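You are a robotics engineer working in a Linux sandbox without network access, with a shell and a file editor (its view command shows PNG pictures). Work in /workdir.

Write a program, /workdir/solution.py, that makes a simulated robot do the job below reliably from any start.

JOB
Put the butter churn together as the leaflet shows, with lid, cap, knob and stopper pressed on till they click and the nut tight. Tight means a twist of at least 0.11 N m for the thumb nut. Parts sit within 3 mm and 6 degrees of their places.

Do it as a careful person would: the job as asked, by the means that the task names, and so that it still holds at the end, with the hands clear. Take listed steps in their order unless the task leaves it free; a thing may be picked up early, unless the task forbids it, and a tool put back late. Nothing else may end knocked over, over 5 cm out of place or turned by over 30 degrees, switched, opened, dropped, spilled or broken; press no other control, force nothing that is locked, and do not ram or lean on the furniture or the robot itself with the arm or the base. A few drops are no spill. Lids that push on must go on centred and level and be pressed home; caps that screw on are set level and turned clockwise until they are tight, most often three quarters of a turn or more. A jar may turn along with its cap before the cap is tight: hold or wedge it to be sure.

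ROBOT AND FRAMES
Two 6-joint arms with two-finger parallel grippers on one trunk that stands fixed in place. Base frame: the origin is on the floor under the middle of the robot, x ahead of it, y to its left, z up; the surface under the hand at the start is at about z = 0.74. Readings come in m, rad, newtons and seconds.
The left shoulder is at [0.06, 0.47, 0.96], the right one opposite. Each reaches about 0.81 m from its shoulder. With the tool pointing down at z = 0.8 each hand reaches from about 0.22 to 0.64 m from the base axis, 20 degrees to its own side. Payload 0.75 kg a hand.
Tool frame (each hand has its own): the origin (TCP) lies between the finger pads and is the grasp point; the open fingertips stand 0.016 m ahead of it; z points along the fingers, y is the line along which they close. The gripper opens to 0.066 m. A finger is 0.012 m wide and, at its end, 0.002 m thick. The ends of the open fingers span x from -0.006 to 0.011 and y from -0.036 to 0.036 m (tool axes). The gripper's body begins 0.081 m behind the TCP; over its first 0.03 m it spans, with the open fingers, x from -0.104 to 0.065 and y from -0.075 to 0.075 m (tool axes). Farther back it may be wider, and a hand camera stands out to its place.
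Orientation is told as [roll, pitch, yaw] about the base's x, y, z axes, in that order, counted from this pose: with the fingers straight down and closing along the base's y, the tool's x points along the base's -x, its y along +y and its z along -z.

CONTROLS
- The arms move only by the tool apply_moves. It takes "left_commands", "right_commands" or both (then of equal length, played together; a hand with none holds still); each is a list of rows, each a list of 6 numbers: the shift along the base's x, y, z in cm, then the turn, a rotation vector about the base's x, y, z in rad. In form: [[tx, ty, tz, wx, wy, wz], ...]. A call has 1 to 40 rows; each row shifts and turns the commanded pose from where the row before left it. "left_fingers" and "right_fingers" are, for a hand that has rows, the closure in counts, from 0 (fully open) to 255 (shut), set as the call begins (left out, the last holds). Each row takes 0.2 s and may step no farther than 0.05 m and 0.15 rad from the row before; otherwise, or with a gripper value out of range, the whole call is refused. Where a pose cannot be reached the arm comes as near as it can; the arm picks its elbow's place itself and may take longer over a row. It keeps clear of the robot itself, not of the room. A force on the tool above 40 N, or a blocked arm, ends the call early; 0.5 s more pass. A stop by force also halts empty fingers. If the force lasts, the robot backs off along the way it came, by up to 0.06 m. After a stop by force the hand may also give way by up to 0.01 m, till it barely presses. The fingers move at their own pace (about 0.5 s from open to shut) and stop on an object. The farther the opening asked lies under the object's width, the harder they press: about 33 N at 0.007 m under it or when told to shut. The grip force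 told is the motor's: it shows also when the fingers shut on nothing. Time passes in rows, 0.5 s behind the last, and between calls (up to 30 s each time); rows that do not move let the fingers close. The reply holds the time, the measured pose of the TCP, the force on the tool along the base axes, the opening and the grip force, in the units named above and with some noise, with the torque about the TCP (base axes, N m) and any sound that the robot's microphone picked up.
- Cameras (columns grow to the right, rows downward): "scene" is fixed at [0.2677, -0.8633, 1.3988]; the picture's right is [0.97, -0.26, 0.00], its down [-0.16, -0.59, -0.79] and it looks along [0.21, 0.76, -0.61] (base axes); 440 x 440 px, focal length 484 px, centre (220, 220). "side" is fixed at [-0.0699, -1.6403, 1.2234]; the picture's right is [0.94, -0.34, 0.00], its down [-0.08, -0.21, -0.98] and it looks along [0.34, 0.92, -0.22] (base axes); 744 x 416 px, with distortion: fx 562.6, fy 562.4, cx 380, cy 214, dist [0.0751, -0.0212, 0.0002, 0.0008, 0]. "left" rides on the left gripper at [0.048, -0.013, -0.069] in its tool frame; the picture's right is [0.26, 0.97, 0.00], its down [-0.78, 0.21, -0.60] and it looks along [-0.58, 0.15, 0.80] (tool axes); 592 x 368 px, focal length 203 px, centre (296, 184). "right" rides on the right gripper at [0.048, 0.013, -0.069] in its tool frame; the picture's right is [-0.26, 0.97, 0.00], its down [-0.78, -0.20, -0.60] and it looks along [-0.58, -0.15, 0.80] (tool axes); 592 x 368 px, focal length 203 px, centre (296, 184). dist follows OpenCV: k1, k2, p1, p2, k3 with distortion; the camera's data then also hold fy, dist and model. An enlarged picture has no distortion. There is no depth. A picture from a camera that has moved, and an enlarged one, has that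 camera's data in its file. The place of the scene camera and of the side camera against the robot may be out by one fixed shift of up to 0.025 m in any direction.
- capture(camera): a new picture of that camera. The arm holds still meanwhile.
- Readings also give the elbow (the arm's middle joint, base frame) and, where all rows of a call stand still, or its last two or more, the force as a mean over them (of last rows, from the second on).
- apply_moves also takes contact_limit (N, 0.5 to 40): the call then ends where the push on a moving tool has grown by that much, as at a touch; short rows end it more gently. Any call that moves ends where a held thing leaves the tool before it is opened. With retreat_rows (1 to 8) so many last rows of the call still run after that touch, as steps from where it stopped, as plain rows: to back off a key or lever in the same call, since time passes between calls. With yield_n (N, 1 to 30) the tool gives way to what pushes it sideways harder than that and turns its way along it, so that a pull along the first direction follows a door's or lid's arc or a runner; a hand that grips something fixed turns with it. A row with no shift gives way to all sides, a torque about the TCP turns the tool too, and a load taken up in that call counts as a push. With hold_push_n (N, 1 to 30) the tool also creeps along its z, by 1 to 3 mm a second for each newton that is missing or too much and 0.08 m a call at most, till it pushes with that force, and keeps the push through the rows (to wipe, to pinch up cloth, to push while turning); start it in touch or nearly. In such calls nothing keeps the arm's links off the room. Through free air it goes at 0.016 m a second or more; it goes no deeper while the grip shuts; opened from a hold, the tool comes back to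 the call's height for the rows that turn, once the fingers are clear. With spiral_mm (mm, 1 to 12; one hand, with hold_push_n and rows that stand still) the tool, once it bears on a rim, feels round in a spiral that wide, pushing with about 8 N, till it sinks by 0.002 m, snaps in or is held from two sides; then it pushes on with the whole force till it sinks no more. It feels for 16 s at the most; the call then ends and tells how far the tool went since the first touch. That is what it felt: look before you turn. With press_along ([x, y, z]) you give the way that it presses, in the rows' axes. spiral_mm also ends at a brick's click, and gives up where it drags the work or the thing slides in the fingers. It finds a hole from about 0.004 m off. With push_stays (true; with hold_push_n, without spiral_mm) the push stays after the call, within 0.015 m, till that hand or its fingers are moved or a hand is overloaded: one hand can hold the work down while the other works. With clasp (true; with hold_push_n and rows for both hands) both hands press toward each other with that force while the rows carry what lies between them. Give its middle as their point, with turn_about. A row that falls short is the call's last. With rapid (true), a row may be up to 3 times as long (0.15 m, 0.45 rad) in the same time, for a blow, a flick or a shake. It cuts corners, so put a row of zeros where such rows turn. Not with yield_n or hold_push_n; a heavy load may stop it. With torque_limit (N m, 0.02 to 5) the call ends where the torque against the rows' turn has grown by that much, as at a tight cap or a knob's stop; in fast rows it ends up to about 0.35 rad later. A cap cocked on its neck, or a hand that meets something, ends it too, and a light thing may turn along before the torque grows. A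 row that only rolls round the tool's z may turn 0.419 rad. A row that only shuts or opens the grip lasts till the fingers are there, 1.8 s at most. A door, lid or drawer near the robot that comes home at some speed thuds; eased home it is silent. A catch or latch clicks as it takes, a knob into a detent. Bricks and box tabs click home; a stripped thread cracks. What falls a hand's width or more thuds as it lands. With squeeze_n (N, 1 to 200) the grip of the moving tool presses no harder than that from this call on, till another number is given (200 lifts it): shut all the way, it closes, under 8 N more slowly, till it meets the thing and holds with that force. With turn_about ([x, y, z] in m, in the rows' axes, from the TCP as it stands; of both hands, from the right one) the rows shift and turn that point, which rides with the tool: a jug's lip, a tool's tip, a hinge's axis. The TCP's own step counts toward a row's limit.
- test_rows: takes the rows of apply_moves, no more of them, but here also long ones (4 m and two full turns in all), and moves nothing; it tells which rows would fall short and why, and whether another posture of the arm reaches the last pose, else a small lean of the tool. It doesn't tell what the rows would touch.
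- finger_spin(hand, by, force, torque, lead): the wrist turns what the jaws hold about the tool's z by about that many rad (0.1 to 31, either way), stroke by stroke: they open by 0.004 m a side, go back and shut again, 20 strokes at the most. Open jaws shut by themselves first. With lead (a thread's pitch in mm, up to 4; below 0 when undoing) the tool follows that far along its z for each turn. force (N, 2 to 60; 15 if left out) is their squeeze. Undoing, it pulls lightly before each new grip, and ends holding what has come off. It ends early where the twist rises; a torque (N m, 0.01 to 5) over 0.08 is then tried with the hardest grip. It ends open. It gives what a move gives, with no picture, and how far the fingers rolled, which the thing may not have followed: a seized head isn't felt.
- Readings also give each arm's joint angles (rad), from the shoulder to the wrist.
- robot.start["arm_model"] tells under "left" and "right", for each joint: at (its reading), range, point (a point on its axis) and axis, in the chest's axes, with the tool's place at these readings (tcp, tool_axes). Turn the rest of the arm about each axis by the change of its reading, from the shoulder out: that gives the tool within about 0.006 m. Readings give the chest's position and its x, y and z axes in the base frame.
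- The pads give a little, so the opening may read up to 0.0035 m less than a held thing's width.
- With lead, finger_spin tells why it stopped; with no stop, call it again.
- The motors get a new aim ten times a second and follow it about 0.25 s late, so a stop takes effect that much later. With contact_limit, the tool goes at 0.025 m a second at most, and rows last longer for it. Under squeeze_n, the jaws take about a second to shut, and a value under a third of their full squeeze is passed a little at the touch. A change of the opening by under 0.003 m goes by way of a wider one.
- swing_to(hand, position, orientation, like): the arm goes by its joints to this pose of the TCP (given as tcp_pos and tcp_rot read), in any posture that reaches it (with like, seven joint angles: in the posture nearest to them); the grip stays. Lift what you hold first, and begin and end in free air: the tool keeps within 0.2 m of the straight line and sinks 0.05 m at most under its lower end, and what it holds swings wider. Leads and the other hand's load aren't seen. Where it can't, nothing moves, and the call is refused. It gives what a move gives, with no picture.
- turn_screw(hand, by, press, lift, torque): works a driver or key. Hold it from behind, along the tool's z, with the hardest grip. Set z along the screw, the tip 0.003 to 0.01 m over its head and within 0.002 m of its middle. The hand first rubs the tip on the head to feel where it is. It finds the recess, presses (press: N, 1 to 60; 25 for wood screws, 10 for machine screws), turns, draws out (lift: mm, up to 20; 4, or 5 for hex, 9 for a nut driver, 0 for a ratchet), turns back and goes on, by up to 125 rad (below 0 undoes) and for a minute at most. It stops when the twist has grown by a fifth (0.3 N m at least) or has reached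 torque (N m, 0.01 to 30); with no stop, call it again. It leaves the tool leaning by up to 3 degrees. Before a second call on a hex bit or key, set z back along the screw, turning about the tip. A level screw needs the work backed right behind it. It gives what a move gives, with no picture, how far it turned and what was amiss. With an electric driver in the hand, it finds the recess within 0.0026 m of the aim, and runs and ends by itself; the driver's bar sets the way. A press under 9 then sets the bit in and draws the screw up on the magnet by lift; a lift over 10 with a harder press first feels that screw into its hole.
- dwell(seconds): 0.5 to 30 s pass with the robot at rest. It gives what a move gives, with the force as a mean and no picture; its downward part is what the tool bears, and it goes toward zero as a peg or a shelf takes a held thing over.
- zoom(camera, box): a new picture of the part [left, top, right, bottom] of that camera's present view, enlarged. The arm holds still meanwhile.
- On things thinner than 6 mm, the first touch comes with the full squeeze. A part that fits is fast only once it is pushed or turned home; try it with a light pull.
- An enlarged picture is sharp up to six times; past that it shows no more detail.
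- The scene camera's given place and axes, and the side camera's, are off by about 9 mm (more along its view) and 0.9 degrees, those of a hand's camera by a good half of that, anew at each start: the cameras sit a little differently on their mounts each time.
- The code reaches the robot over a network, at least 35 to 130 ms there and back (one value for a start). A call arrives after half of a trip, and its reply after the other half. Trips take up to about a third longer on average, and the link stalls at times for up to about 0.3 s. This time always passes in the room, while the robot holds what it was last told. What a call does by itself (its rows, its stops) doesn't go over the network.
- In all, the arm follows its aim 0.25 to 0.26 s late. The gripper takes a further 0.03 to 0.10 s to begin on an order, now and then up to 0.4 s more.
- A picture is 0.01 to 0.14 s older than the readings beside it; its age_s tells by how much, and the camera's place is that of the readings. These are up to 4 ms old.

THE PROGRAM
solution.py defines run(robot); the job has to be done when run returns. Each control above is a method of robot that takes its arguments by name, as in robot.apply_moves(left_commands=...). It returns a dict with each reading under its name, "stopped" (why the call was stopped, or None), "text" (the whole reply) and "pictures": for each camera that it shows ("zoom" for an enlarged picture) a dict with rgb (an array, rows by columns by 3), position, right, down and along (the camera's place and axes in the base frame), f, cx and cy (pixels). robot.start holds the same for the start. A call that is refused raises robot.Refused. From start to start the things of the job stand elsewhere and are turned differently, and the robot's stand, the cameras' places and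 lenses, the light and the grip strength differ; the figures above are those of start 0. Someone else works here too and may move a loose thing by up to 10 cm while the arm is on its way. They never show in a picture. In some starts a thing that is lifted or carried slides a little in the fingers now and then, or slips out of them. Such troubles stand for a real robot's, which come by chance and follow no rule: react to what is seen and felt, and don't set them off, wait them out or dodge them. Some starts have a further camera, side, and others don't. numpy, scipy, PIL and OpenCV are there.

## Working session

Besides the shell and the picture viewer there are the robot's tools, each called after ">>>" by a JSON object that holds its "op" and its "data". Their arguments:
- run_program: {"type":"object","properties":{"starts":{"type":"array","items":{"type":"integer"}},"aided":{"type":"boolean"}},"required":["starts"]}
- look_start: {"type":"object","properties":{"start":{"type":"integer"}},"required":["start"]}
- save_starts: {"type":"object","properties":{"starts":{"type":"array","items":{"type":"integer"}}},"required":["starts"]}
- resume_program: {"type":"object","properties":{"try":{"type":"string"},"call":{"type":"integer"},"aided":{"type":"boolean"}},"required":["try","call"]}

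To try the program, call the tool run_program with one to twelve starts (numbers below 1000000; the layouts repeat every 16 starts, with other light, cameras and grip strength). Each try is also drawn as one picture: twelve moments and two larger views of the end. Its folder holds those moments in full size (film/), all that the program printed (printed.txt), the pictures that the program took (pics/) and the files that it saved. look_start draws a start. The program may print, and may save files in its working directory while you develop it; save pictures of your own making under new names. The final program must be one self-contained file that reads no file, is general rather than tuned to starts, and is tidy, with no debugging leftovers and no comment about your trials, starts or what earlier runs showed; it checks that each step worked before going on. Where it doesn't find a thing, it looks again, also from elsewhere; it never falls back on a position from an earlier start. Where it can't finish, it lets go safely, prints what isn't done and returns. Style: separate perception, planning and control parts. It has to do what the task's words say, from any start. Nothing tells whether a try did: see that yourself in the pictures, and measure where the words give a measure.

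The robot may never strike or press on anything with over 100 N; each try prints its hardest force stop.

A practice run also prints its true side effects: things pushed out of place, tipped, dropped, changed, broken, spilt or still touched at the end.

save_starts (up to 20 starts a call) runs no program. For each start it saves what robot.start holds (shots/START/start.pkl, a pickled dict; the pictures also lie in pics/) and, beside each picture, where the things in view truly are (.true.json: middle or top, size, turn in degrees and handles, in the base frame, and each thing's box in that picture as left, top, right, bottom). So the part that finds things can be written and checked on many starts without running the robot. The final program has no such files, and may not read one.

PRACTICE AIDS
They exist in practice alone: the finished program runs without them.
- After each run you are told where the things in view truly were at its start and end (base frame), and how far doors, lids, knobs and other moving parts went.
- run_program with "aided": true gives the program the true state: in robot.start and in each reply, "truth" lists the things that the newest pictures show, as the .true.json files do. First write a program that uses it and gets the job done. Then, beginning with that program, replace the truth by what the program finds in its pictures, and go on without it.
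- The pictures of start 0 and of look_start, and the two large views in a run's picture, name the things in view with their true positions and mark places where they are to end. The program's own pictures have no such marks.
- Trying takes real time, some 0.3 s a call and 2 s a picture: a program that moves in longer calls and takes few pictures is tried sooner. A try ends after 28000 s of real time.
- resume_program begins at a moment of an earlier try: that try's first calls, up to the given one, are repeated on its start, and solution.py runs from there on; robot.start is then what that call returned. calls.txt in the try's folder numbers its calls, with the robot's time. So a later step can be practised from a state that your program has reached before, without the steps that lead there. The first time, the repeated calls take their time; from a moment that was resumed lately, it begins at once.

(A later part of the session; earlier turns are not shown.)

```bash
cd /workdir; wc -l src/*.py; cat build.sh; ls runs | tail; cat runs/033_start1/log.txt | cut -c1-220 | head -150
```

```text
   178 src/a_geometry.py
   129 src/b2_parts.py
   179 src/b_shapes.py
    77 src/base0.py
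   148 src/c2_search.py
   149 src/c3_eye.py
   162 src/c_fit.py
   165 src/d_plan.py
    64 src/dev.py
   188 src/e_control.py
   335 src/f_hand.py
   493 src/g_job.py
  2267 total
#!/bin/bash
# usage: build.sh [resume.pkl|-] [until]
R=None; [ -n "$1" ] && [ "$1" != "-" ] && R="'/workdir/$1'"
cat src/a_geometry.py src/b_shapes.py src/b2_parts.py src/c_fit.py src/c2_search.py src/c3_eye.py src/d_plan.py src/e_control.py src/f_hand.py src/g_job.py src/dev.py > solution.py
echo "RESUME=$R; UNTIL='$2'" >> solution.py
python3 -c "import solution"
025_start0
026_start0
027_start0
028_start0
029_start0
030_start0
031_start0
032_start0
033_start1
033_start7
[11 16s] calib left 0.85 [-1.53  2.96  0.18] [-0.05  0.74 -0.35]
[20 22s] calib right 0.85 [ 5.44  0.53 -3.37] [ 0.54 -0.11  0.26]
[22 25s] survey [0.42 0.48 0.75] free 0.81
[23 25s] scout lid 0.42 [433. 365. 757.] 0.81 0.91 m0.77 n675 [438.3 348.  737.1] tilt 3.9 yaw 56.6 dz -11 err[ -2  20 -11] T0 v1
[25 25s] scout wheel 0.16 [320. 520. 755.] 0.15 0.85 m0.14 n426 [318.7 533.2 736.3] tilt 10.0 yaw 0.0 dz -13 err[-326 1016  -13] T0 v3
[29 25s] scout cap 0.17 [304. 522. 750.] 0.50 0.36 m0.34 n80 [306.6 529.4 764.2] tilt 96.7 yaw -0.5 dz 11 err[-300 1097    9] T0 v6
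[31 25s] scout nut 0.31 [318. 518. 750.] 0.09 1.00 m0.09 n162 [319.8 513.7 740.2] tilt 7.2 yaw 0.1 dz -5 err[-99 804  -5] T23 v8
[33 31s] survey [0.6  0.48 0.75] free 0.80
[34 31s] scout jar 0.41 [652. 390. 761.] 0.06 0.85 m0.05 n531 [667.2 415.  737.3] tilt 1.3 yaw 0.0 dz -8 err[ 48 508  -3] T0 v9
[35 31s] scout jar 0.31 [535. 513. 761.] 0.04 1.00 m0.04 n637 [529.4 529.7 742.5] tilt 2.0 yaw -0.0 dz -4 err[-91 622   2] T0 v10
[37 31s] scout wheel 0.20 [538. 512. 755.] 0.15 0.78 m0.14 n628 [540.5 527.1 727.4] tilt 7.9 yaw -7.4 dz -20 err[-104 1010  -22] T0 v12
[39 31s] scout wheel 0.18 [651. 389. 755.] 0.09 0.89 m0.09 n541 [643.2 403.6 748.6] tilt 9.7 yaw -175.8 dz -0 err[-32 886   1] T0 v14
[43 31s] scout cap 0.16 [686. 518. 750.] 0.48 0.31 m0.32 n80 [670.  523.6 784.1] tilt 96.1 yaw 0.3 dz 31 err[  63 1091   29] T0 v17
[47 31s] scout cap 0.16 [740. 518. 750.] 0.40 0.43 m0.28 n79 [754.5 511.2 735.6] tilt 80.5 yaw -2.2 dz -16 err[ 147 1092  -17] T0 v20
[50 31s] scout nut 0.41 [655. 387. 750.] 0.10 1.00 m0.10 n192 [662.6 388.3 728.9] tilt 3.4 yaw 0.0 dz -16 err[243 678 -16] T23 v22
[52 31s] scout nut 0.37 [536. 512. 750.] 0.14 1.00 m0.14 n191 [536.6 511.3 733.7] tilt 16.6 yaw 2.9 dz -14 err[118 800 -12] T23 v24
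[54 39s] survey [0.76 0.48 0.75] free 0.86
[55 39s] scout jar 0.39 [896. 410. 761.] 0.08 0.95 m0.07 n520 [889.1 410.  743.3] tilt 1.1 yaw -0.0 dz -2 err[269 505   3] T0 v25
[56 39s] scout jar 0.24 [610. 513. 761.] 0.06 0.98 m0.06 n456 [604.  523.  741.8] tilt 1.6 yaw 0.0 dz -4 err[-15 615   2] T0 v26
[58 39s] scout wheel 0.15 [902. 410. 755.] 0.12 0.75 m0.11 n448 [908.5 405.7 733.8] tilt 0.9 yaw 89.0 dz -11 err[248 908 -14] T0 v28
[60 39s] scout wheel 0.12 [673. 373. 755.] 0.07 0.82 m0.06 n605 [683.2 379.4 750.9] tilt 7.0 yaw -91.0 dz 3 err[ 24 849   1] T0 v30
[64 39s] scout cap 0.19 [705. 516. 750.] 0.52 0.27 m0.33 n80 [681.4 519.6 802.7] tilt 96.2 yaw 0.5 dz 49 err[  74 1087   48] T0 v33
[68 39s] scout cap 0.18 [859. 516. 750.] 0.47 0.39 m0.33 n80 [882.7 511.2 727.4] tilt 84.2 yaw -0.3 dz -25 err[ 276 1092  -26] T0 v36
[71 39s] scout nut 0.40 [907. 407. 750.] 0.16 0.97 m0.16 n192 [922.  406.3 734.8] tilt 24.3 yaw 4.8 dz -15 err[504 695 -11] T23 v38
[74 39s] scout nut 0.25 [615. 514. 750.] 0.12 1.00 m0.12 n188 [618.5 525.6 743. ] tilt 6.6 yaw -0.0 dz -3 err[198 815  -2] T23 v40
[76 49s] survey [0.42 0.24 0.75] free 0.72
[78 49s] scout wheel 0.18 [517. 374. 755.] 0.12 0.66 m0.10 n505 [516.4 389.4 744.4] tilt 14.9 yaw -8.1 dz -7 err[-131  869   -4] T0 v42
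[80 49s] scout wheel 0.10 [392. 107. 755.] 0.09 0.74 m0.08 n579 [376.3 109.6 751.6] tilt 2.5 yaw 86.7 dz 6 err[-283  611    4] T0 v44
[82 49s] scout nut 0.30 [526. 371. 750.] 0.09 1.00 m0.09 n192 [523.9 390.2 742.1] tilt 10.4 yaw -0.1 dz -4 err[104 679  -3] T23 v46
[84 49s] scout nut 0.27 [405. 286. 750.] 0.10 0.75 m0.09 n138 [414.  284.9 743.2] tilt 8.8 yaw 0.3 dz -3 err[ -7 576  -2] T23 v48
[86 55s] survey [0.6  0.24 0.75] free 0.85
[87 55s] scout jar 0.32 [712. 110. 761.] 0.18 0.84 m0.17 n344 [729.2  77.8 746.4] tilt 1.3 yaw 0.0 dz 1 err[109 173   6] T0 v49
[88 55s] scout jar 0.30 [728. 167. 761.] 0.12 0.99 m0.12 n688 [710.6 167.5 741.2] tilt 0.9 yaw 0.0 dz -4 err[ 92 261   1] T0 v50
[90 55s] scout wheel 0.31 [728. 159. 755.] 0.18 0.93 m0.18 n629 [750.6 147.3 738.4] tilt 18.4 yaw -9.1 dz -14 err[ 99 637  -7] T0 v52
[92 55s] scout wheel 0.18 [514. 370. 755.] 0.08 0.51 m0.06 n632 [521.9 380.4 733.3] tilt 3.9 yaw -0.5 dz -13 err[-123  866  -16] T0 v54
[98 55s] scout knob 0.09 [727.  98. 759.] 0.41 0.23 m0.25 n155 [703.5 116.9 757.3] tilt 11.6 yaw 0.6 dz 11 err[ 48 322  17] T0 v57
[104 55s] scout cap 0.25 [587. 159. 750.] 0.51 0.60 m0.41 n124 [563.  188.3 804.5] tilt 12.6 yaw 1.6 dz 59 err[-44 761  57] T0 v60
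[106 55s] scout nut 0.35 [512. 371. 750.] 0.11 0.93 m0.11 n191 [509.  386.7 735.8] tilt 21.5 yaw -1.1 dz -13 err[ 87 678 -10] T23 v62
[110 55s] scout nut 0.33 [734. 163. 750.] 0.25 1.00 m0.25 n192 [723.7 166.2 751.4] tilt 20.6 yaw -1.0 dz 3 err[304 458   6] T23 v64
[112 64s] survey [0.76 0.24 0.75] free 0.96
[113 64s] scout jar 0.39 [887. 170. 761.] 0.08 0.97 m0.08 n711 [884.8 167.  740.3] tilt 0.9 yaw -0.0 dz -5 err[264 260   0] T0 v65
[114 64s] scout jar 0.33 [893. 107. 761.] 0.11 0.91 m0.10 n538 [886.5 121.8 735.2] tilt 0.5 yaw 0.0 dz -9 err[267 216  -5] T0 v66
[117 64s] scout paddle 0.12 [707. 125. 797.] 0.38 0.42 m0.27 n276 [774.7  81.6 658.9] tilt 81.4 yaw -1.9 dz -122 err[ 301   42 -144] T0 v69
[119 64s] scout wheel 0.29 [731. 165. 755.] 0.19 0.97 m0.19 n623 [741.3 146.5 735.8] tilt 12.6 yaw -15.2 dz -14 err[ 93 634 -11] T0 v71
[121 64s] scout wheel 0.25 [892. 167. 755.] 0.12 0.77 m0.10 n537 [868.9 160.2 757.6] tilt 7.7 yaw -97.1 dz 10 err[209 632  10] T0 v73
[127 64s] scout stopper 0.27 [773.  93. 757.] 0.33 0.38 m0.23 n167 [749.8  99.  758.9] tilt 28.6 yaw 1.8 dz 10 err[113 448  10] T0 v76
[133 64s] scout knob 0.24 [732.  98. 759.] 0.36 0.54 m0.28 n164 [741.5  95.4 740.4] tilt 34.6 yaw -0.0 dz -9 err[ 75 306  -2] T0 v79
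[139 64s] scout cap 0.27 [911. 110. 750.] 0.69 0.00 m0.34 n73 [899.7  94.6 762.7] tilt 99.1 yaw 148.6 dz 9 err[295 674   8] T0 v82
[145 64s] scout cap 0.18 [770.  98. 750.] 0.54 0.17 m0.31 n102 [774.6  85.5 746.1] tilt 102.4 yaw 116.5 dz -8 err[173 663  -9] T0 v85
[149 64s] scout nut 0.30 [905. 100. 750.] 0.28 0.76 m0.25 n192 [879.8 133.1 781.1] tilt 8.6 yaw -0.3 dz 35 err[461 424  36] T23 v87
[152 64s] scout nut 0.30 [901. 165. 750.] 0.23 0.76 m0.20 n192 [941.  151.9 726.1] tilt 22.7 yaw 3.5 dz -23 err[523 442 -19] T23 v89
[154 79s] survey [ 0.42 -0.    0.75] free 0.84
[155 79s] scout jar 0.32 [471.  14. 761.] 0.08 0.83 m0.07 n736 [474.7  20.9 744.5] tilt 1.7 yaw -0.0 dz -1 err[-144  116    4] T0 v90
[156 79s] scout jar 0.29 [504. -34. 761.] 0.15 0.84 m0.14 n742 [547.7 -27.2 747.6] tilt 2.8 yaw -0.0 dz 1 err[-75  65   8] T0 v91
[157 79s] scout paddle 0.36 [465. -41. 797.] 0.77 0.97 m0.76 n328 [483.4 -27.4 737.5] tilt 3.5 yaw 102.5 dz -7 err[15  3 -3] T0 v92
[159 79s] scout wheel 0.12 [408.  82. 755.] 0.10 0.71 m0.09 n622 [408.6  61.  750.7] tilt 6.0 yaw 6.3 dz 4 err[-237  552    2] T0 v94
[163 79s] scout nut 0.29 [407.  82. 750.] 0.24 0.60 m0.19 n191 [412.5  87.5 739.7] tilt 23.9 yaw -2.5 dz -10 err[ -9 376  -6] T23 v96
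[165 84s] survey [ 0.6  -0.    0.75] free 0.86
[166 84s] scout jar 0.38 [472.  22. 761.] 0.07 0.91 m0.06 n617 [472.3   9.9 736.6] tilt 2.1 yaw 0.0 dz -9 err[-147  102   -3] T0 v97
[167 84s] scout jar 0.33 [633. -86. 761.] 0.69 0.79 m0.62 n617 [636.2 -88.  733.1] tilt 3.2 yaw -0.0 dz -14 err[14  3 -7] T0 v98
[169 84s] scout wheel 0.31 [730.  -1. 755.] 0.16 0.92 m0.15 n592 [737.    6.2 735.2] tilt 5.7 yaw -19.9 dz -12 err[ 92 487 -14] T0 v100
[171 84s] scout wheel 0.23 [734. 128. 755.] 0.18 0.86 m0.17 n574 [734.3 120.8 720.9] tilt 10.5 yaw 84.2 dz -28 err[ 79 624 -28] T0 v102
[173 84s] scout gear 0.09 [517. -51. 749.] 0.11 0.32 m0.07 n142 [520.8 -52.7 743.1] tilt 6.5 yaw 41.8 dz -2 err[ 49 276  -5] T0 v104
[179 84s] scout knob 0.30 [514. -44. 759.] 0.54 1.00 m0.50 n37 [520.9 -44.  754.9] tilt 38.2 yaw 4.1 dz 5 err[-134  154   12] T0 v107
[185 84s] scout knob 0.29 [459. -54. 759.] 0.75 1.00 m0.73 n39 [464.1 -37.7 773.9] tilt 55.4 yaw 5.0 dz 22 err[-192  156   27] T0 v110
[188 84s] scout cap 0.21 [582. -56. 750.] 0.17 0.32 m0.11 n119 [584.4 -58.9 733. ] tilt 11.1 yaw 0.2 dz -12 err[-22 514 -15] T0 v113
[191 84s] scout cap 0.20 [612. -32. 750.] 0.17 0.42 m0.12 n124 [630.9 -45.8 712.6] tilt 4.2 yaw -0.0 dz -32 err[ 24 528 -35] T0 v116
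[193 84s] scout nut 0.35 [475.  19. 750.] 0.08 1.00 m0.08 n191 [483.3  13.9 722.2] tilt 6.3 yaw -0.2 dz -23 err[ 63 304 -23] T23 v118
[197 84s] scout nut 0.32 [731. -32. 750.] 0.26 0.98 m0.25 n192 [779.  -50.4 698.9] tilt 22.4 yaw 1.9 dz -50 err[361 240 -47] T23 v120
[199 94s] survey [ 0.76 -0.    0.75] free 0.93
[201 94s] scout wheel 0.32 [883. 138. 755.] 0.28 0.98 m0.28 n428 [891.3 139.1 727.5] tilt 35.5 yaw -5.2 dz -33 err[256 623 -34] T0 v122
[203 94s] scout wheel 0.24 [726.  -3. 755.] 0.25 0.84 m0.23 n595 [726.1  -7.3 763.7] tilt 4.1 yaw -30.6 dz 18 err[ 77 473  17] T0 v124
[209 94s] scout stopper 0.35 [794.  93. 757.] 0.36 0.57 m0.28 n172 [815.1  84.3 716.2] tilt 14.8 yaw -0.3 dz -30 err[172 434 -32] T0 v127
[215 94s] scout stopper 0.31 [845.  32. 757.] 0.51 0.47 m0.37 n155 [924.8 -12.3 683.5] tilt 55.6 yaw -24.1 dz -69 err[277 342 -69] T0 v130
[218 94s] scout cap 0.27 [613. -26. 750.] 0.20 0.33 m0.14 n124 [616.6 -32.9 727.4] tilt 7.5 yaw -0.2 dz -18 err[  9 541 -20] T0 v133
[224 94s] scout cap 0.21 [862. 135. 750.] 0.60 0.61 m0.48 n102 [931.3 131.1 685.8] tilt 93.9 yaw -8.0 dz -67 err[323 699 -69] T0 v136
[227 94s] scout nut 0.38 [906. 137. 750.] 0.15 0.92 m0.15 n190 [920.7 137.  722.8] tilt 2.0 yaw -0.0 dz -22 err[501 427 -22] T23 v138
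[231 94s] scout nut 0.34 [623. -72. 750.] 0.29 0.94 m0.28 n112 [637.4 -91.1 737.2] tilt 13.3 yaw -1.9 dz -10 err[216 198  -8] T23 v140
[234 110s] survey [ 0.42 -0.24  0.75] free 0.84
[236 110s] scout wheel 0.23 [ 421. -294.  755.] 0.19 0.17 m0.11 n567 [ 419.3 -287.3  739.3] tilt 6.2 yaw -11.6 dz -8 err[-229  197   -7] T0 v142
[238 110s] scout gear 0.43 [ 470. -332.  749.] 0.74 1.00 m0.74 n192 [ 468.3 -331.9  746. ] tilt 0.7 yaw 46.5 dz 2 err[-3 -4 -2] T0 v143
[244 110s] scout cap 0.17 [ 423. -286.  750.] 0.41 0.19 m0.24 n99 [ 424.2 -291.1  737.5] tilt 104.4 yaw 94.5 dz -17 err[-177  284  -18] T0 v146
[246 110s] scout nut 0.41 [ 419. -292.  750.] 0.75 0.84 m0.69 n191 [ 420.  -292.   746.7] tilt 22.3 yaw 0.1 dz -2 err[0 0 1] T23 v147
[248 116s] survey [ 0.6  -0.24  0.75] free 0.87
[250 116s] scout wheel 0.22 [ 727. -185.  755.] 0.18 0.57 m0.14 n614 [ 760.7 -189.8  739.5] tilt 5.4 yaw 12.7 dz -7 err[113 299  -7] T0 v149
[252 116s] scout wheel 0.20 [ 725. -268.  755.] 0.16 0.59 m0.12 n577 [ 713.2 -251.   764.2] tilt 13.8 yaw 82.6 dz 13 err[ 59 249  17] T0 v151
[254 116s] scout stopper 0.51 [ 640. -353.  757.] 0.70 1.00 m0.70 n157 [ 637.2 -351.   745.7] tilt 1.6 yaw 0.0 dz 1 err[-5 -4 -2] T0 v152
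[260 116s] scout cap 0.19 [ 615. -145.  750.] 0.57 1.00 m0.57 n49 [639.2 -97.3 691.6] tilt 102.3 yaw -68.1 dz -63 err[ 26 474 -64] T0 v155
[266 116s] scout cap 0.18 [ 591. -122.  750.] 0.68 0.50 m0.47 n37 [ 614.  -117.8  724.9] tilt 53.4 yaw 6.6 dz -25 err[ 12 457 -25] T0 v158
[268 123s] survey [ 0.76 -0.24  0.75] free 0.97
[270 123s] scout wheel 0.24 [ 743. -117.  755.] 0.16 0.55 m0.13 n559 [ 739.4 -113.   757. ] tilt 7.3 yaw -75.4 dz 9 err[ 81 357   8] T0 v160
[272 123s] scout wheel 0.23 [ 886. -111.  755.] 0.47 0.97 m0.46 n558 [992.1 -64.8 629. ] tilt 15.7 yaw -101.3 dz -123 err[ 332  403 -122] T0 v162
[278 123s] scout cap 0.27 [ 778. -146.  750.] 0.38 0.46 m0.28 n120 [844.6 -93.3 649.3] tilt 44.8 yaw 5.8 dz -100 err[ 239  476 -100] T0 v165
[281 123s] scout cap 0.20 [ 611. -130.  750.] 0.14 0.36 m0.10 n124 [ 612.  -135.3  745.8] tilt 1.6 yaw 0.0 dz 2 err[  5 439  -2] T0 v168
[283 132s] survey [ 0.42 -0.48  0.75] free 0.81
[285 132s] scout wheel 0.13 [ 400. -591.  755.] 0.12 0.00 m0.06 n563 [ 407.6 -590.3  724.3] tilt 13.1 yaw 85.8 dz -26 err[-257  -85  -26] T0 v170
[287 136s] survey [ 0.6  -0.48  0.75] free 0.81
[288 136s] scout wheel 0.42 [ 667. -482.  755.] 0.64 0.83 m0.59 n594 [ 668.7 -480.7  746.1] tilt 0.5 yaw -108.4 dz 2 err[ 3 -8 -2] T0 v171
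[290 136s] scout cap 0.42 [ 601. -577.  750.] 0.90 0.93 m0.87 n123 [ 601.9 -578.8  745.5] tilt 0.8 yaw -0.0 dz 1 err[-5 -5 -2] T0 v172
[290 136s] SURVEY [('lid', 'err[-2 20  0] T0'), ('cap', 'err[-5 -5 -3] T0'), ('knob', 'err[-192  156    5] T0'), ('paddle', 'err[15  3  4] T0'), ('jar', 'err[14  3  7] T0'), ('nut', 'err[0 0 4] T23'), ('gear', 'err[-3 -4
```

```bash
cd /workdir; cat src/g_job.py
```

```text
# =============================================================================
# The job
# =============================================================================

class Scout:
    """Searches the table for parts with the hand cameras, patch by patch."""

    EYE_HEIGHT = 1.09
    PATCHES = [(x, y, BOARD) for y in (0.48, 0.24, 0.0, -0.24, -0.48) for x in (0.42, 0.6, 0.76)]
    FRONT = [(0.27, y, BOARD) for y in (0.48, 0.24, 0.0, -0.24, -0.48)]

    def __init__(self, hands, room):
        self.hands, self.room = hands, room

    def find(self, parts):
        """Puts the parts into the room; looks first where they were last seen, and a second time from aside."""
        room, merits = self.room, dict.fromkeys(parts, 0.0)
        hints = [np.r_[room.last_seen[part][:2], BOARD] for part in parts if part in room.last_seen]
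        patches = [np.array(patch) for patch in self.PATCHES + self.FRONT]
        if hints:
            patches = hints + sorted(patches, key=lambda patch: norm(patch - hints[0]))
        for roll in (0.0, np.pi / 2, -np.pi / 2):
            for patch in patches:
                self.search(patch, roll, merits)
                if min(merits.values()) >= (SURE if roll == 0 else LIKELY):
                    return
            if min(merits.values()) >= LIKELY:
                return
        if min(merits.values()) < FOUND:
            raise Setback("not found: " + ", ".join(part.name for part in parts if merits[part] < FOUND))

    def look_at(self, point, roll):
        """Brings a free hand to where its camera sees a point above the fingers; gives that hand."""
        for hand in sorted(self.hands, key=lambda hand: (hand.part is not None, hand.body.reach(point) - 0.03 * (hand.pose[1, 3] * hand.side < 0.4))):
            bearing = hand.body.bearing(point)
            for tilt in sorted(np.arange(-20, 56, 5) * DEG, key=abs):
                rotation = tool_rotation(bearing, tilt, roll)
                ray = rotation @ unit([-0.3, 0, 1])
                eye = point + ray * (self.EYE_HEIGHT - point[2]) / min(ray[2], -0.2)
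                there = pose(eye - rotation @ hand.camera.mount[:3, 3], rotation)
                if hand.can_reach(there, slack=0.03) and there[0, 3] > 0.18:
                    hand.partner.park()
                    hand.travel(there, opening=None if hand.part else FULL_OPENING)
                    return hand
        return None

    def search(self, patch, roll, merits):
        room, hand = self.room, self.look_at(patch, roll)
        if hand is None:
            return
        wanted = [part for part in merits if merits[part] < SURE]
        known = [(part.shape, frame) for part, frame in room.places.items()
                 if part not in wanted and norm((frame[:3, 3] - patch)[:2]) < 0.3]
        view = hand.camera.view(patch + circle(8) * 0.17, 0.0, known)
        survey = Survey(view, patch + Z * 0.005, 0.16)
        SURVEY(survey)  #dev
        for part in wanted:
            for strength, point in survey.patches(part)[:2]:
                if merits[part] >= SURE or not view.shows([point])[0] or self.is_taken(point, part, merits):
                    continue
                fit = hand.identify(part, standing_poses(part, point), 0.012 + 0.1 * part.size, 0.0)
                error = part.lowest(fit.frame) - (TABLE + BOARD) / 2
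                log('scout', part.name, f'{strength:.2f}', (point * 1e3).round(), f'{fit.score:.2f} {fit.colour:.2f} m{fit.merit:.2f} n{fit.count}', fmt(fit.frame), f'dz {error * 1e3:.0f}', TD(part, fit.frame), f'v{DEV["n"]}')  #dev
                if fit.merit > max(FOUND, merits[part]) and abs(error) < 0.03:
                    merits[part] = fit.merit
                    room.update(part, shifted(fit.frame, -Z * error))
                    if fit.merit >= SURE:
                        view.screens.append((part.shape, fit.frame))

    def is_taken(self, point, part, merits):
        """Whether a point lies on another part that is known for sure."""
        return any(merits.get(other, SURE) >= SURE and norm((frame[:3, 3] - point)[:2]) < other.bulk[0, 2] + 0.012
                   for other, frame in self.room.places.items() if other is not part and other is not JAR)


class Job:
    """The leaflet's steps. Each is checked, and tried again from where things stand if it has not worked."""

    ATTEMPTS = 7
    WORK_SPOTS = [(0.29, y) for y in (0.0, 0.02, -0.02, 0.04, -0.04)]
    LID_TURN = np.pi
    TIGHT = 0.25

    def __init__(self, robot):
        self.link, self.room = Link(robot), Room()
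        self.hands = [Hand(self.link, name, self.room) for name in ("left", "right")]
        self.hands[0].partner, self.hands[1].partner = self.hands[::-1]
        self.scout = Scout(self.hands, self.room)
        self.worker = self.hands[0]
        self.done = []
        self.clicks_before = {}

    def work(self):
        self.attempt(self.prepare)
        steps = {JAR: self.stand_jar, PADDLE: self.stand_paddle, LID: self.fit_lid, GEAR: self.fit_gear,
                 CAP: self.fit_cap, WHEEL: self.fit_wheel, NUT: self.fit_nut, KNOB: self.fit_knob,
                 STOPPER: self.fit_stopper}
        for part in PARTS:
            if part in self.done: continue  #dev
            log('=====', part.name)  #dev
            self.attempt(steps[part])
            self.done.append(part)
            checkpoint(part.name, self)  #dev

    def attempt(self, step):
        for attempts_left in reversed(range(self.ATTEMPTS)):
            try:
                return step()
            except Setback as setback:
                log('SETBACK', setback); TR(*DEV['truth'])  #dev
                if not attempts_left:
                    raise
                if isinstance(setback, Missing) and setback.part not in self.room.built:
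                    self.room.lose(setback.part, self.room.places[setback.part][:3, 3])
                self.regain()

    def regain(self):
        for hand in self.hands:
            try:
                hand.regain()
            except Setback as setback:
                print("while drawing back:", setback)

    def withdraw(self):
        """Sets down whatever is still held and takes both hands away."""
        for hand in (self.worker, self.worker.partner):
            for _ in range(3):
                try:
                    if hand.holds():
                        hand.set_down(self.resting_spot(hand))
                    hand.park()
                    break
                except Setback:
                    self.regain()

    def prepare(self):
        for hand in sorted(self.hands, key=lambda hand: -abs(hand.pose[1, 3])):
            hand.park()
        for hand in self.hands:
            if not hand.calibrate():
                raise Setback(f"the {hand.name} camera does not see its fingers")
        self.scout.find([part for part in (LID, JAR, PADDLE, WHEEL, STOPPER, GEAR, KNOB, CAP, NUT)
                         if part not in self.room.places])
        log('SURVEY', [(p.name, TD(p, f)) for p, f in self.room.places.items()])  #dev
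        checkpoint('survey', self)  #dev

    # ---- moves that the steps share ----

    def resting_spot(self, hand):
        spots = [(x, y * hand.side) for x in (0.3, 0.34, 0.26) for y in (0.25, 0.3, 0.35, 0.2)]
        return self.room.free_spot(hand.part, spots, hand.part.size / 2 + 0.06)

    def fetch(self, part):
        """Gives a hand that holds the part. Where it can stand by itself it is gripped anew till it is held straight."""
        for _ in range(4):
            hand = next((hand for hand in self.hands if hand.part is part), None)
            if hand is None:
                if part not in self.room.places:
                    self.scout.find([part])
                hand = min(self.hands, key=lambda hand: hand.best_grip(part)[0])
                self.worker = hand
                hand.partner.park()
                hand.pick(part)
            if part in (JAR, PADDLE) or hand.lean() < (4 if part is NUT else 12) * DEG:
                return hand
            hand.set_down(self.resting_spot(hand))
        raise Setback(f"the {part.name} cannot be held straight")

    def seat(self, part, spin=0.0):
        return self.room.places[SEATS[part][0]] @ seat_of(part, spin)

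    def look_at_churn(self, hand):
        hand.sight(LID, 0.02)
        hand.sight(LID, 0.004)
        if WHEEL in self.room.built:
            self.inspect(hand, WHEEL)

    def bring(self, part, spins, hover, roll=0.0):
        """Lines the part up so high over its seat; gives the hand and the part's turn there."""
        room, base, hand = self.room, SEATS[part][0], self.fetch(part)
        seats = [self.seat(part, spin) @ inverse(hand.held) for spin in spins]
        spin = spins[hand.best_of(seats, part.width + 0.012, hover + 0.03, roll=roll)]
        above = self.seat(part, spin)
        above[2, 3] = max(above[2, 3] + hover + 0.02, room.top_of_churn() + 0.017)
        hand.travel(hand.viewpoint(base, seat_of(part)[:3, 3], above @ inverse(hand.held)))
        hand.check_load()
        if hand.lean() > (6 if part is NUT else 16) * DEG:
            raise Setback(f"the {part.name} has turned in the fingers")
        self.look_at_churn(hand)
        over = shifted(self.seat(part, spin), Z * hover) @ inverse(hand.held)
        hand.arm.rebase()
        hand.move(shifted(over, Z * (hand.pose[2, 3] - over[2, 3])), over)
        return hand, spin

    def put_on(self, part, spins, hover, rest, wriggle=0.0, roll=0.0):
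        """Brings the part onto its seat, to within the height rest. Teeth and squares are wriggled into each other."""
        hand, spin = self.bring(part, spins, hover, roll)
        base = SEATS[part][0]

        def aim():
            hand.track(base)
            return shifted(self.seat(part, spin), Z * hover)

        for _ in range(3):
            hand.line_up(aim)
            self.clicks_before[part] = self.link.clicks
            for twist in np.array([0, 1, -1, 2, -2, 3, -3] if wriggle else [0]) * wriggle:
                hand.lower(shifted(self.seat(part, spin + twist), Z * (THREAD_START - seat_of(NUT)[2, 3]) * (part is NUT)))
                hand.check_load()
                hand.track(base)
                offset = (inverse(self.seat(part, spin)) @ hand.load)[:3, 3]
                log('  REL', part.name, fmt(inverse(self.seat(part, spin)) @ hand.load)); TR(part.name)  #dev
                if offset[2] < rest and norm(offset[:2]) < 3 * MM:
                    return hand
                if offset[2] > hover - 6 * MM and part is not GEAR:
                    break
            hand.move(hand.hand_for(shifted(self.seat(part, spin), Z * (hover + 0.004))), pace=0.004)
        raise Setback(f"the {part.name} does not go on")

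    def inspect(self, hand, part):
        """Measures a part on the churn; gives its offset from its seat."""
        seat, believed = self.seat(part), self.room.places[part]
        turn_there = heading((inverse(seat) @ believed)[:3, 0])
        guess = shifted(seat @ spun(turn_there), Z * (believed[2, 3] - seat[2, 3]) * (part is NUT))
        fit = hand.measure(part, spun_poses(part, guess), 0.004, freedom=(3 * MM, 0.03, 0.2))
        offset = inverse(seat) @ fit.frame
        log('  INSPECT', part.name, f'{fit.score:.2f} {fit.colour:.2f} n{fit.count}', fmt(offset), f'v{DEV["n"]}'); TR(part.name)  #dev
        if fit.merit < FOUND:
            raise Missing(part)
        self.room.places[part] = fit.frame
        return offset[:3, 3]

    def confirm(self, hand, part, height=1.8 * MM):
        """Counts a part to the churn if it is seen in its seat."""
        hand.sight(SEATS[part][0] if part is PADDLE else LID, 0.008)
        offset = self.inspect(hand, part)
        if norm(offset[:2]) > 2.5 * MM or offset[2] > height:
            raise Setback(f"the {part.name} does not sit in its place")
        self.room.built.append(part)

    def press_from_above(self, hand, part, point, opening, forces):
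        """Presses a part home with the fingertips on a point of it, till it clicks."""
        def tips_at(height, spin):
            return pose(carry(self.room.places[part], point) + Z * height, tool_rotation(0, 0, spin)) @ pose(-FINGERTIP)

        spin = ALL_ROUND[hand.best_of([tips_at(0.003, spin) for spin in ALL_ROUND], opening, without=[PADDLE])]
        hand.travel(tips_at(0.045, spin), opening=opening)
        hand.sight(LID, 0.015)
        hand.move(tips_at(0.012, spin))

        def goal():
            hand.sight(LID, 0.005)
            return tips_at(0.003, spin)

        hand.steer(goal, np.array([1.2, 1.2, 2.0]))
        hand.arm.rebase()
        hand.move(tips_at(-0.002, spin), pace=0.002)
        hand.press_home(self.clicks_before[part], forces)
        hand.move(tips_at(0.045, spin))
        if self.link.clicks == self.clicks_before[part]:
            raise Setback(f"the {part.name} has not clicked")

    def snap_on(self, part, hover):
        """Puts on a round part that clicks: first pressed in the grip, then if need be from above."""
        if part not in self.room.built:
            hand = self.put_on(part, ALL_ROUND, hover, 0.4 * hover)
            try:
                hand.press_home(self.clicks_before[part], (6, 9, 12, 15, 18))
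            finally:
                hand.let_go()
            self.confirm(hand, part, 0.4 * hover)
        if self.link.clicks == self.clicks_before[part]:
            self.press_from_above(self.worker, part, Z * part.height, 0.005, (10, 14, 18, 22))
        self.worker.sight(LID, 0.008)
        if self.inspect(self.worker, part)[2] > 2 * MM:
            raise Setback(f"the {part.name} is not pressed home")

    # ---- the steps ----

    def stand_jar(self):
        """Stands the jar where both hands can work on it from straight above."""
        hand = self.fetch(JAR)
        hand.set_down(self.room.free_spot(JAR, self.WORK_SPOTS, 0.12))
        if angle_between(self.room.places[JAR][:3, 2], Z) > 3 * DEG:
            raise Setback("the jar does not stand level")
        self.room.built.append(JAR)

    def stand_paddle(self):
        hand = self.fetch(PADDLE)

        def over_socket(height):
            return pose(carry(self.room.places[JAR], seat_of(PADDLE)[:3, 3]) + Z * height, rotation)

        rotation = np.eye(3)
        rotation = hand.placing([over_socket(0) @ spun(spin) for spin in ALL_ROUND], 0.14, [JAR])[:3, :3]
        hand.travel(over_socket(0.142) @ inverse(hand.held))
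        hand.check_load()
        hand.sight(JAR, 0.02)
        hand.arm.rebase()
        hand.move(hand.hand_for(over_socket(0.137)), hand.hand_for(over_socket(0.042)))
        hand.check_load()

        def aim():
            hand.sight(JAR, 0.006)
            return over_socket(0.02)

        hand.line_up(aim, 1.5)
        if hand.lower(over_socket(0)) > 5 * MM:
            raise Setback("the paddle does not go into its socket")
        hand.let_go(0.03)
        self.confirm(hand, PADDLE, 3 * MM)

    def fit_lid(self):
        if LID not in self.room.built:
            self.lay_lid()
        if self.link.clicks == self.clicks_before[LID]:
            self.press_from_above(self.worker, LID, Z * 15.2 * MM, 0.017, (10, 14, 17, 20, 23))
        self.measure_square(self.worker)

    def lay_lid(self):
        """The lid hides the jar, so the jar is measured from two places aside, and its place inferred for between."""
        room, hand = self.room, self.fetch(LID)
        turned = turn(Z * self.LID_TURN)

        def hand_at(point, height):
            return hand.hand_for(pose(point + Z * height, turned))

        over = hand_at(room.places[JAR][:3, 3], 0.172)
        aside = min(circle(12), key=lambda way: sum(hand.doubt_from(shifted(over, way * offset), JAR, Z * JAR.height)
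                                                    for offset in (0.11, 0.055)))
        hand.travel(shifted(over, aside * 0.11))
        hand.check_load()
        hand.sight(JAR, 0.02)
        self.inspect(hand, PADDLE)
        seen = [[carry(room.places[part], Z * part.height) for part in (JAR, PADDLE)]]
        hand.move(shifted(over, aside * 0.055))
        hand.sight(JAR, 0.008)
        seen.append([carry(room.places[part], Z * part.height) for part in (JAR, PADDLE)])
        rim, pin = 2 * np.array(seen[1]) - np.array(seen[0])
        log('seen', np.array(seen) * 1e3, rim * 1e3, pin * 1e3)  #dev
        hand.move(hand_at(pin, 0.012))
        hand.line_up(lambda: pose(pin + Z * 0.004, turned), 1.5)
        hand.move(hand_at(pin, -0.012), pace=0.003)
        hand.line_up(lambda: pose(rim + Z * 0.004, turned), 1.2)
        self.clicks_before[LID] = self.link.clicks
        hand.lower(pose(rim - Z * 0.009, turned))
        hand.check_load()
        log('  REL lid', (hand.load[:3, 3] - rim) * 1e3, fmt(hand.load)); TR('lid', 'jar', 'paddle')  #dev
        if hand.load[2, 3] > rim[2] - 0.004 or angle_between(hand.load[:3, 2], Z) > 3 * DEG:
            raise Setback("the lid does not go into the jar")
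        hand.let_go()
        room.update(JAR, shifted(room.places[JAR], room.places[LID][:3, 3] - self.seat(LID)[:3, 3]))
        room.built.append(LID)

    def measure_square(self, hand):
        """Finds how the square on the paddle's shaft is turned, where it stands out of the lid."""
        lid = hand.sight(LID, 0.008)
        foot = pose(carry(lid, seat_of(PADDLE)[:3, 3] - seat_of(LID)[:3, 3]), self.room.places[PADDLE][:3, :3])
        foot = spun(heading(foot[:3, 0]), foot[:3, 3])
        view = hand.camera.view(carry(foot, SHAFT_END.creases[::5, :3]), 0.004)
        fits = [fit_pose(SHAFT_END, foot @ spun(angle), [view], MM, (0.7 * MM, 1e-4, 0.2))
                for angle in np.array([0, -15, 15, -30, 30, 45]) * DEG]
        fit = max(fits, key=lambda fit: fit.score + 0.04 * (fit is fits[0]))
        log('  square', [(round(f.score, 2), round(heading(f.frame[:3, 0]) / DEG)) for f in fits]); SHOW(view, SHAFT_END, fit); TR('paddle', 'lid')  #dev
        if fit.score < 0.25:
            raise Setback("the paddle's shaft does not show in the lid")
        self.room.places[PADDLE] = fit.frame

    def turn_on_lid(self, part):
        return heading((inverse(self.room.places[LID]) @ self.room.places[part])[:3, 0])

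    def fit_gear(self):
        hand = self.put_on(GEAR, self.turn_on_lid(PADDLE) + np.arange(4) * np.pi / 2, 0.021, 1.5 * MM, 8 * DEG)
        hand.let_go()
        self.confirm(hand, GEAR)

    def fit_cap(self):
        self.snap_on(CAP, 0.012)
        self.inspect(self.worker, GEAR)

    def fit_wheel(self):
        hand = self.put_on(WHEEL, meshing_turns(self.turn_on_lid(GEAR)), 0.045, 1.5 * MM, 3 * DEG)
        hand.let_go()
        self.confirm(hand, WHEEL)

    def fit_nut(self):
        """Runs the nut down stroke by stroke and tightens it, while the other hand holds the churn by its filler."""
        hand, ends = self.worker, 2.85
        if NUT not in self.room.built:
            hand = self.put_on(NUT, ALL_ROUND, 0.0135, 8.2 * MM, roll=-1.2)
            self.room.places[NUT], hand.part = hand.load, None
            self.room.built.append(NUT)
            hand.arm.relax()
            hand.arm.roll(ends - hand.arm.q[5], sink=0.001, torque_limit=0.08)
        holding = False
        for _ in range(12):
            hand.arm.grip(NUT.width + 0.012, 3)
            hand.arm.roll(-ends - hand.arm.q[5])
            if not holding:
                holding = self.hold_churn(hand.partner)
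            height = self.take_nut(hand)
            stopped = hand.arm.roll(2 * ends, 0.14 if height > 1.7 * MM else 0.075, 0.0005, torque_limit=0.08)
            log('  stroke', stopped, hand.arm.q[5], hand.arm.twisting)  #dev
            if stopped and self.tighten(hand):
                break
        else:
            raise Setback("the nut does not get tight")
        hand.arm.grip(NUT.width + 0.012, 3)
        hand.back_off(0.03)
        hand.partner.arm.grip(0.046)
        hand.partner.back_off(0.06)
        hand.partner.park()
        hand.sight(LID, 0.008)
        if self.inspect(hand, NUT)[2] > 1.2 * MM:
            raise Setback("the nut is stuck above its seat")

    def hold_churn(self, hand):
        """Grips the filler's neck from the far side, leaning clear of the hand at the nut."""
        rotation, seen = tool_rotation(-140 * DEG * hand.side, 65 * DEG, np.pi), self.room.places[LID]

        def at_neck(back=0.0, up=0.0):
            neck = carry(self.room.places[LID], np.array([FILLER, 0, 22.5]) * MM)
            return pose(neck + Z * up - rotation @ (FINGERTIP + Z * (back - 0.004)), rotation)

        def goal():
            hand.sight(LID, 0.005)
            return at_neck()

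        hand.travel(at_neck(0.06, 0.01), opening=0.046)
        for back, up, radius in ((0.03, 0.005, 0.025), (0.0, 0.003, 0.008)):
            hand.sight(LID, radius)
            hand.arm.rebase()
            hand.move(at_neck(back, up), pace=0.005)
        hand.steer(goal, np.array([1.5, 1.5, 2.0]))
        hand.arm.relax()
        hand.arm.grip(0.034, 2)
        hand.arm.grip(0.0, 5)
        self.room.update(LID, seen)
        if abs(hand.arm.width - 0.027) > 0.004:
            raise Setback("the filler's neck is not in the grip")
        return True

    def take_nut(self, hand):
        """Closes the fingers on the nut, centred on its post; gives its height over its seat."""
        hand.sight(LID, 0.008)
        height = self.inspect(hand, NUT)[2]

        def goal():
            hand.track(LID)
            return pose(self.seat(NUT)[:3, 3] + Z * (height + 0.005 + FINGERTIP[2]),
                        turn_onto(hand.pose[:3, 2], -Z) @ hand.pose[:3, :3])

        hand.steer(goal, np.array([1.0, 1.2, 1.3]))
        hand.arm.relax()
        hand.arm.grip(0.0, 5)
        if abs(hand.arm.width - NUT.width) > 0.003:
            raise Setback("the nut is not in the grip")
        return height

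    def tighten(self, hand):
        """Turns on in small steps till the twist reads well over what is asked plus the wrist's own friction."""
        hand.arm.relax()
        twists = []
        for _ in range(10):
            hand.arm.roll(0.035, 0.02)
            twists.append(hand.arm.twisting)
            if len(twists) > 3 and np.mean(twists[-2:]) > self.TIGHT:
                break
        log('  tighten', np.array(twists), hand.arm.width); hand.camera.view(); TR('nut', 'lid')  #dev
        hand.arm.roll(-0.02)
        return max(np.convolve(twists, [0.5, 0.5])) > 0.8 * self.TIGHT

    def fit_knob(self):
        self.snap_on(KNOB, 0.02)

    def fit_stopper(self):
        self.snap_on(STOPPER, 0.014)


def run(robot):
    robot = Spy(robot)  #dev
    job = Job(robot)
    job = DEVJOB(job, robot)  #dev
    try:
        job.work()
    except Setback as setback:
        print("stopped:", setback)
    job.withdraw()
    missing = [part.name for part in PARTS if part not in job.done]
    print("not done: " + ", ".join(missing) if missing else "the churn is put together")
    FINAL(job)  #dev
```

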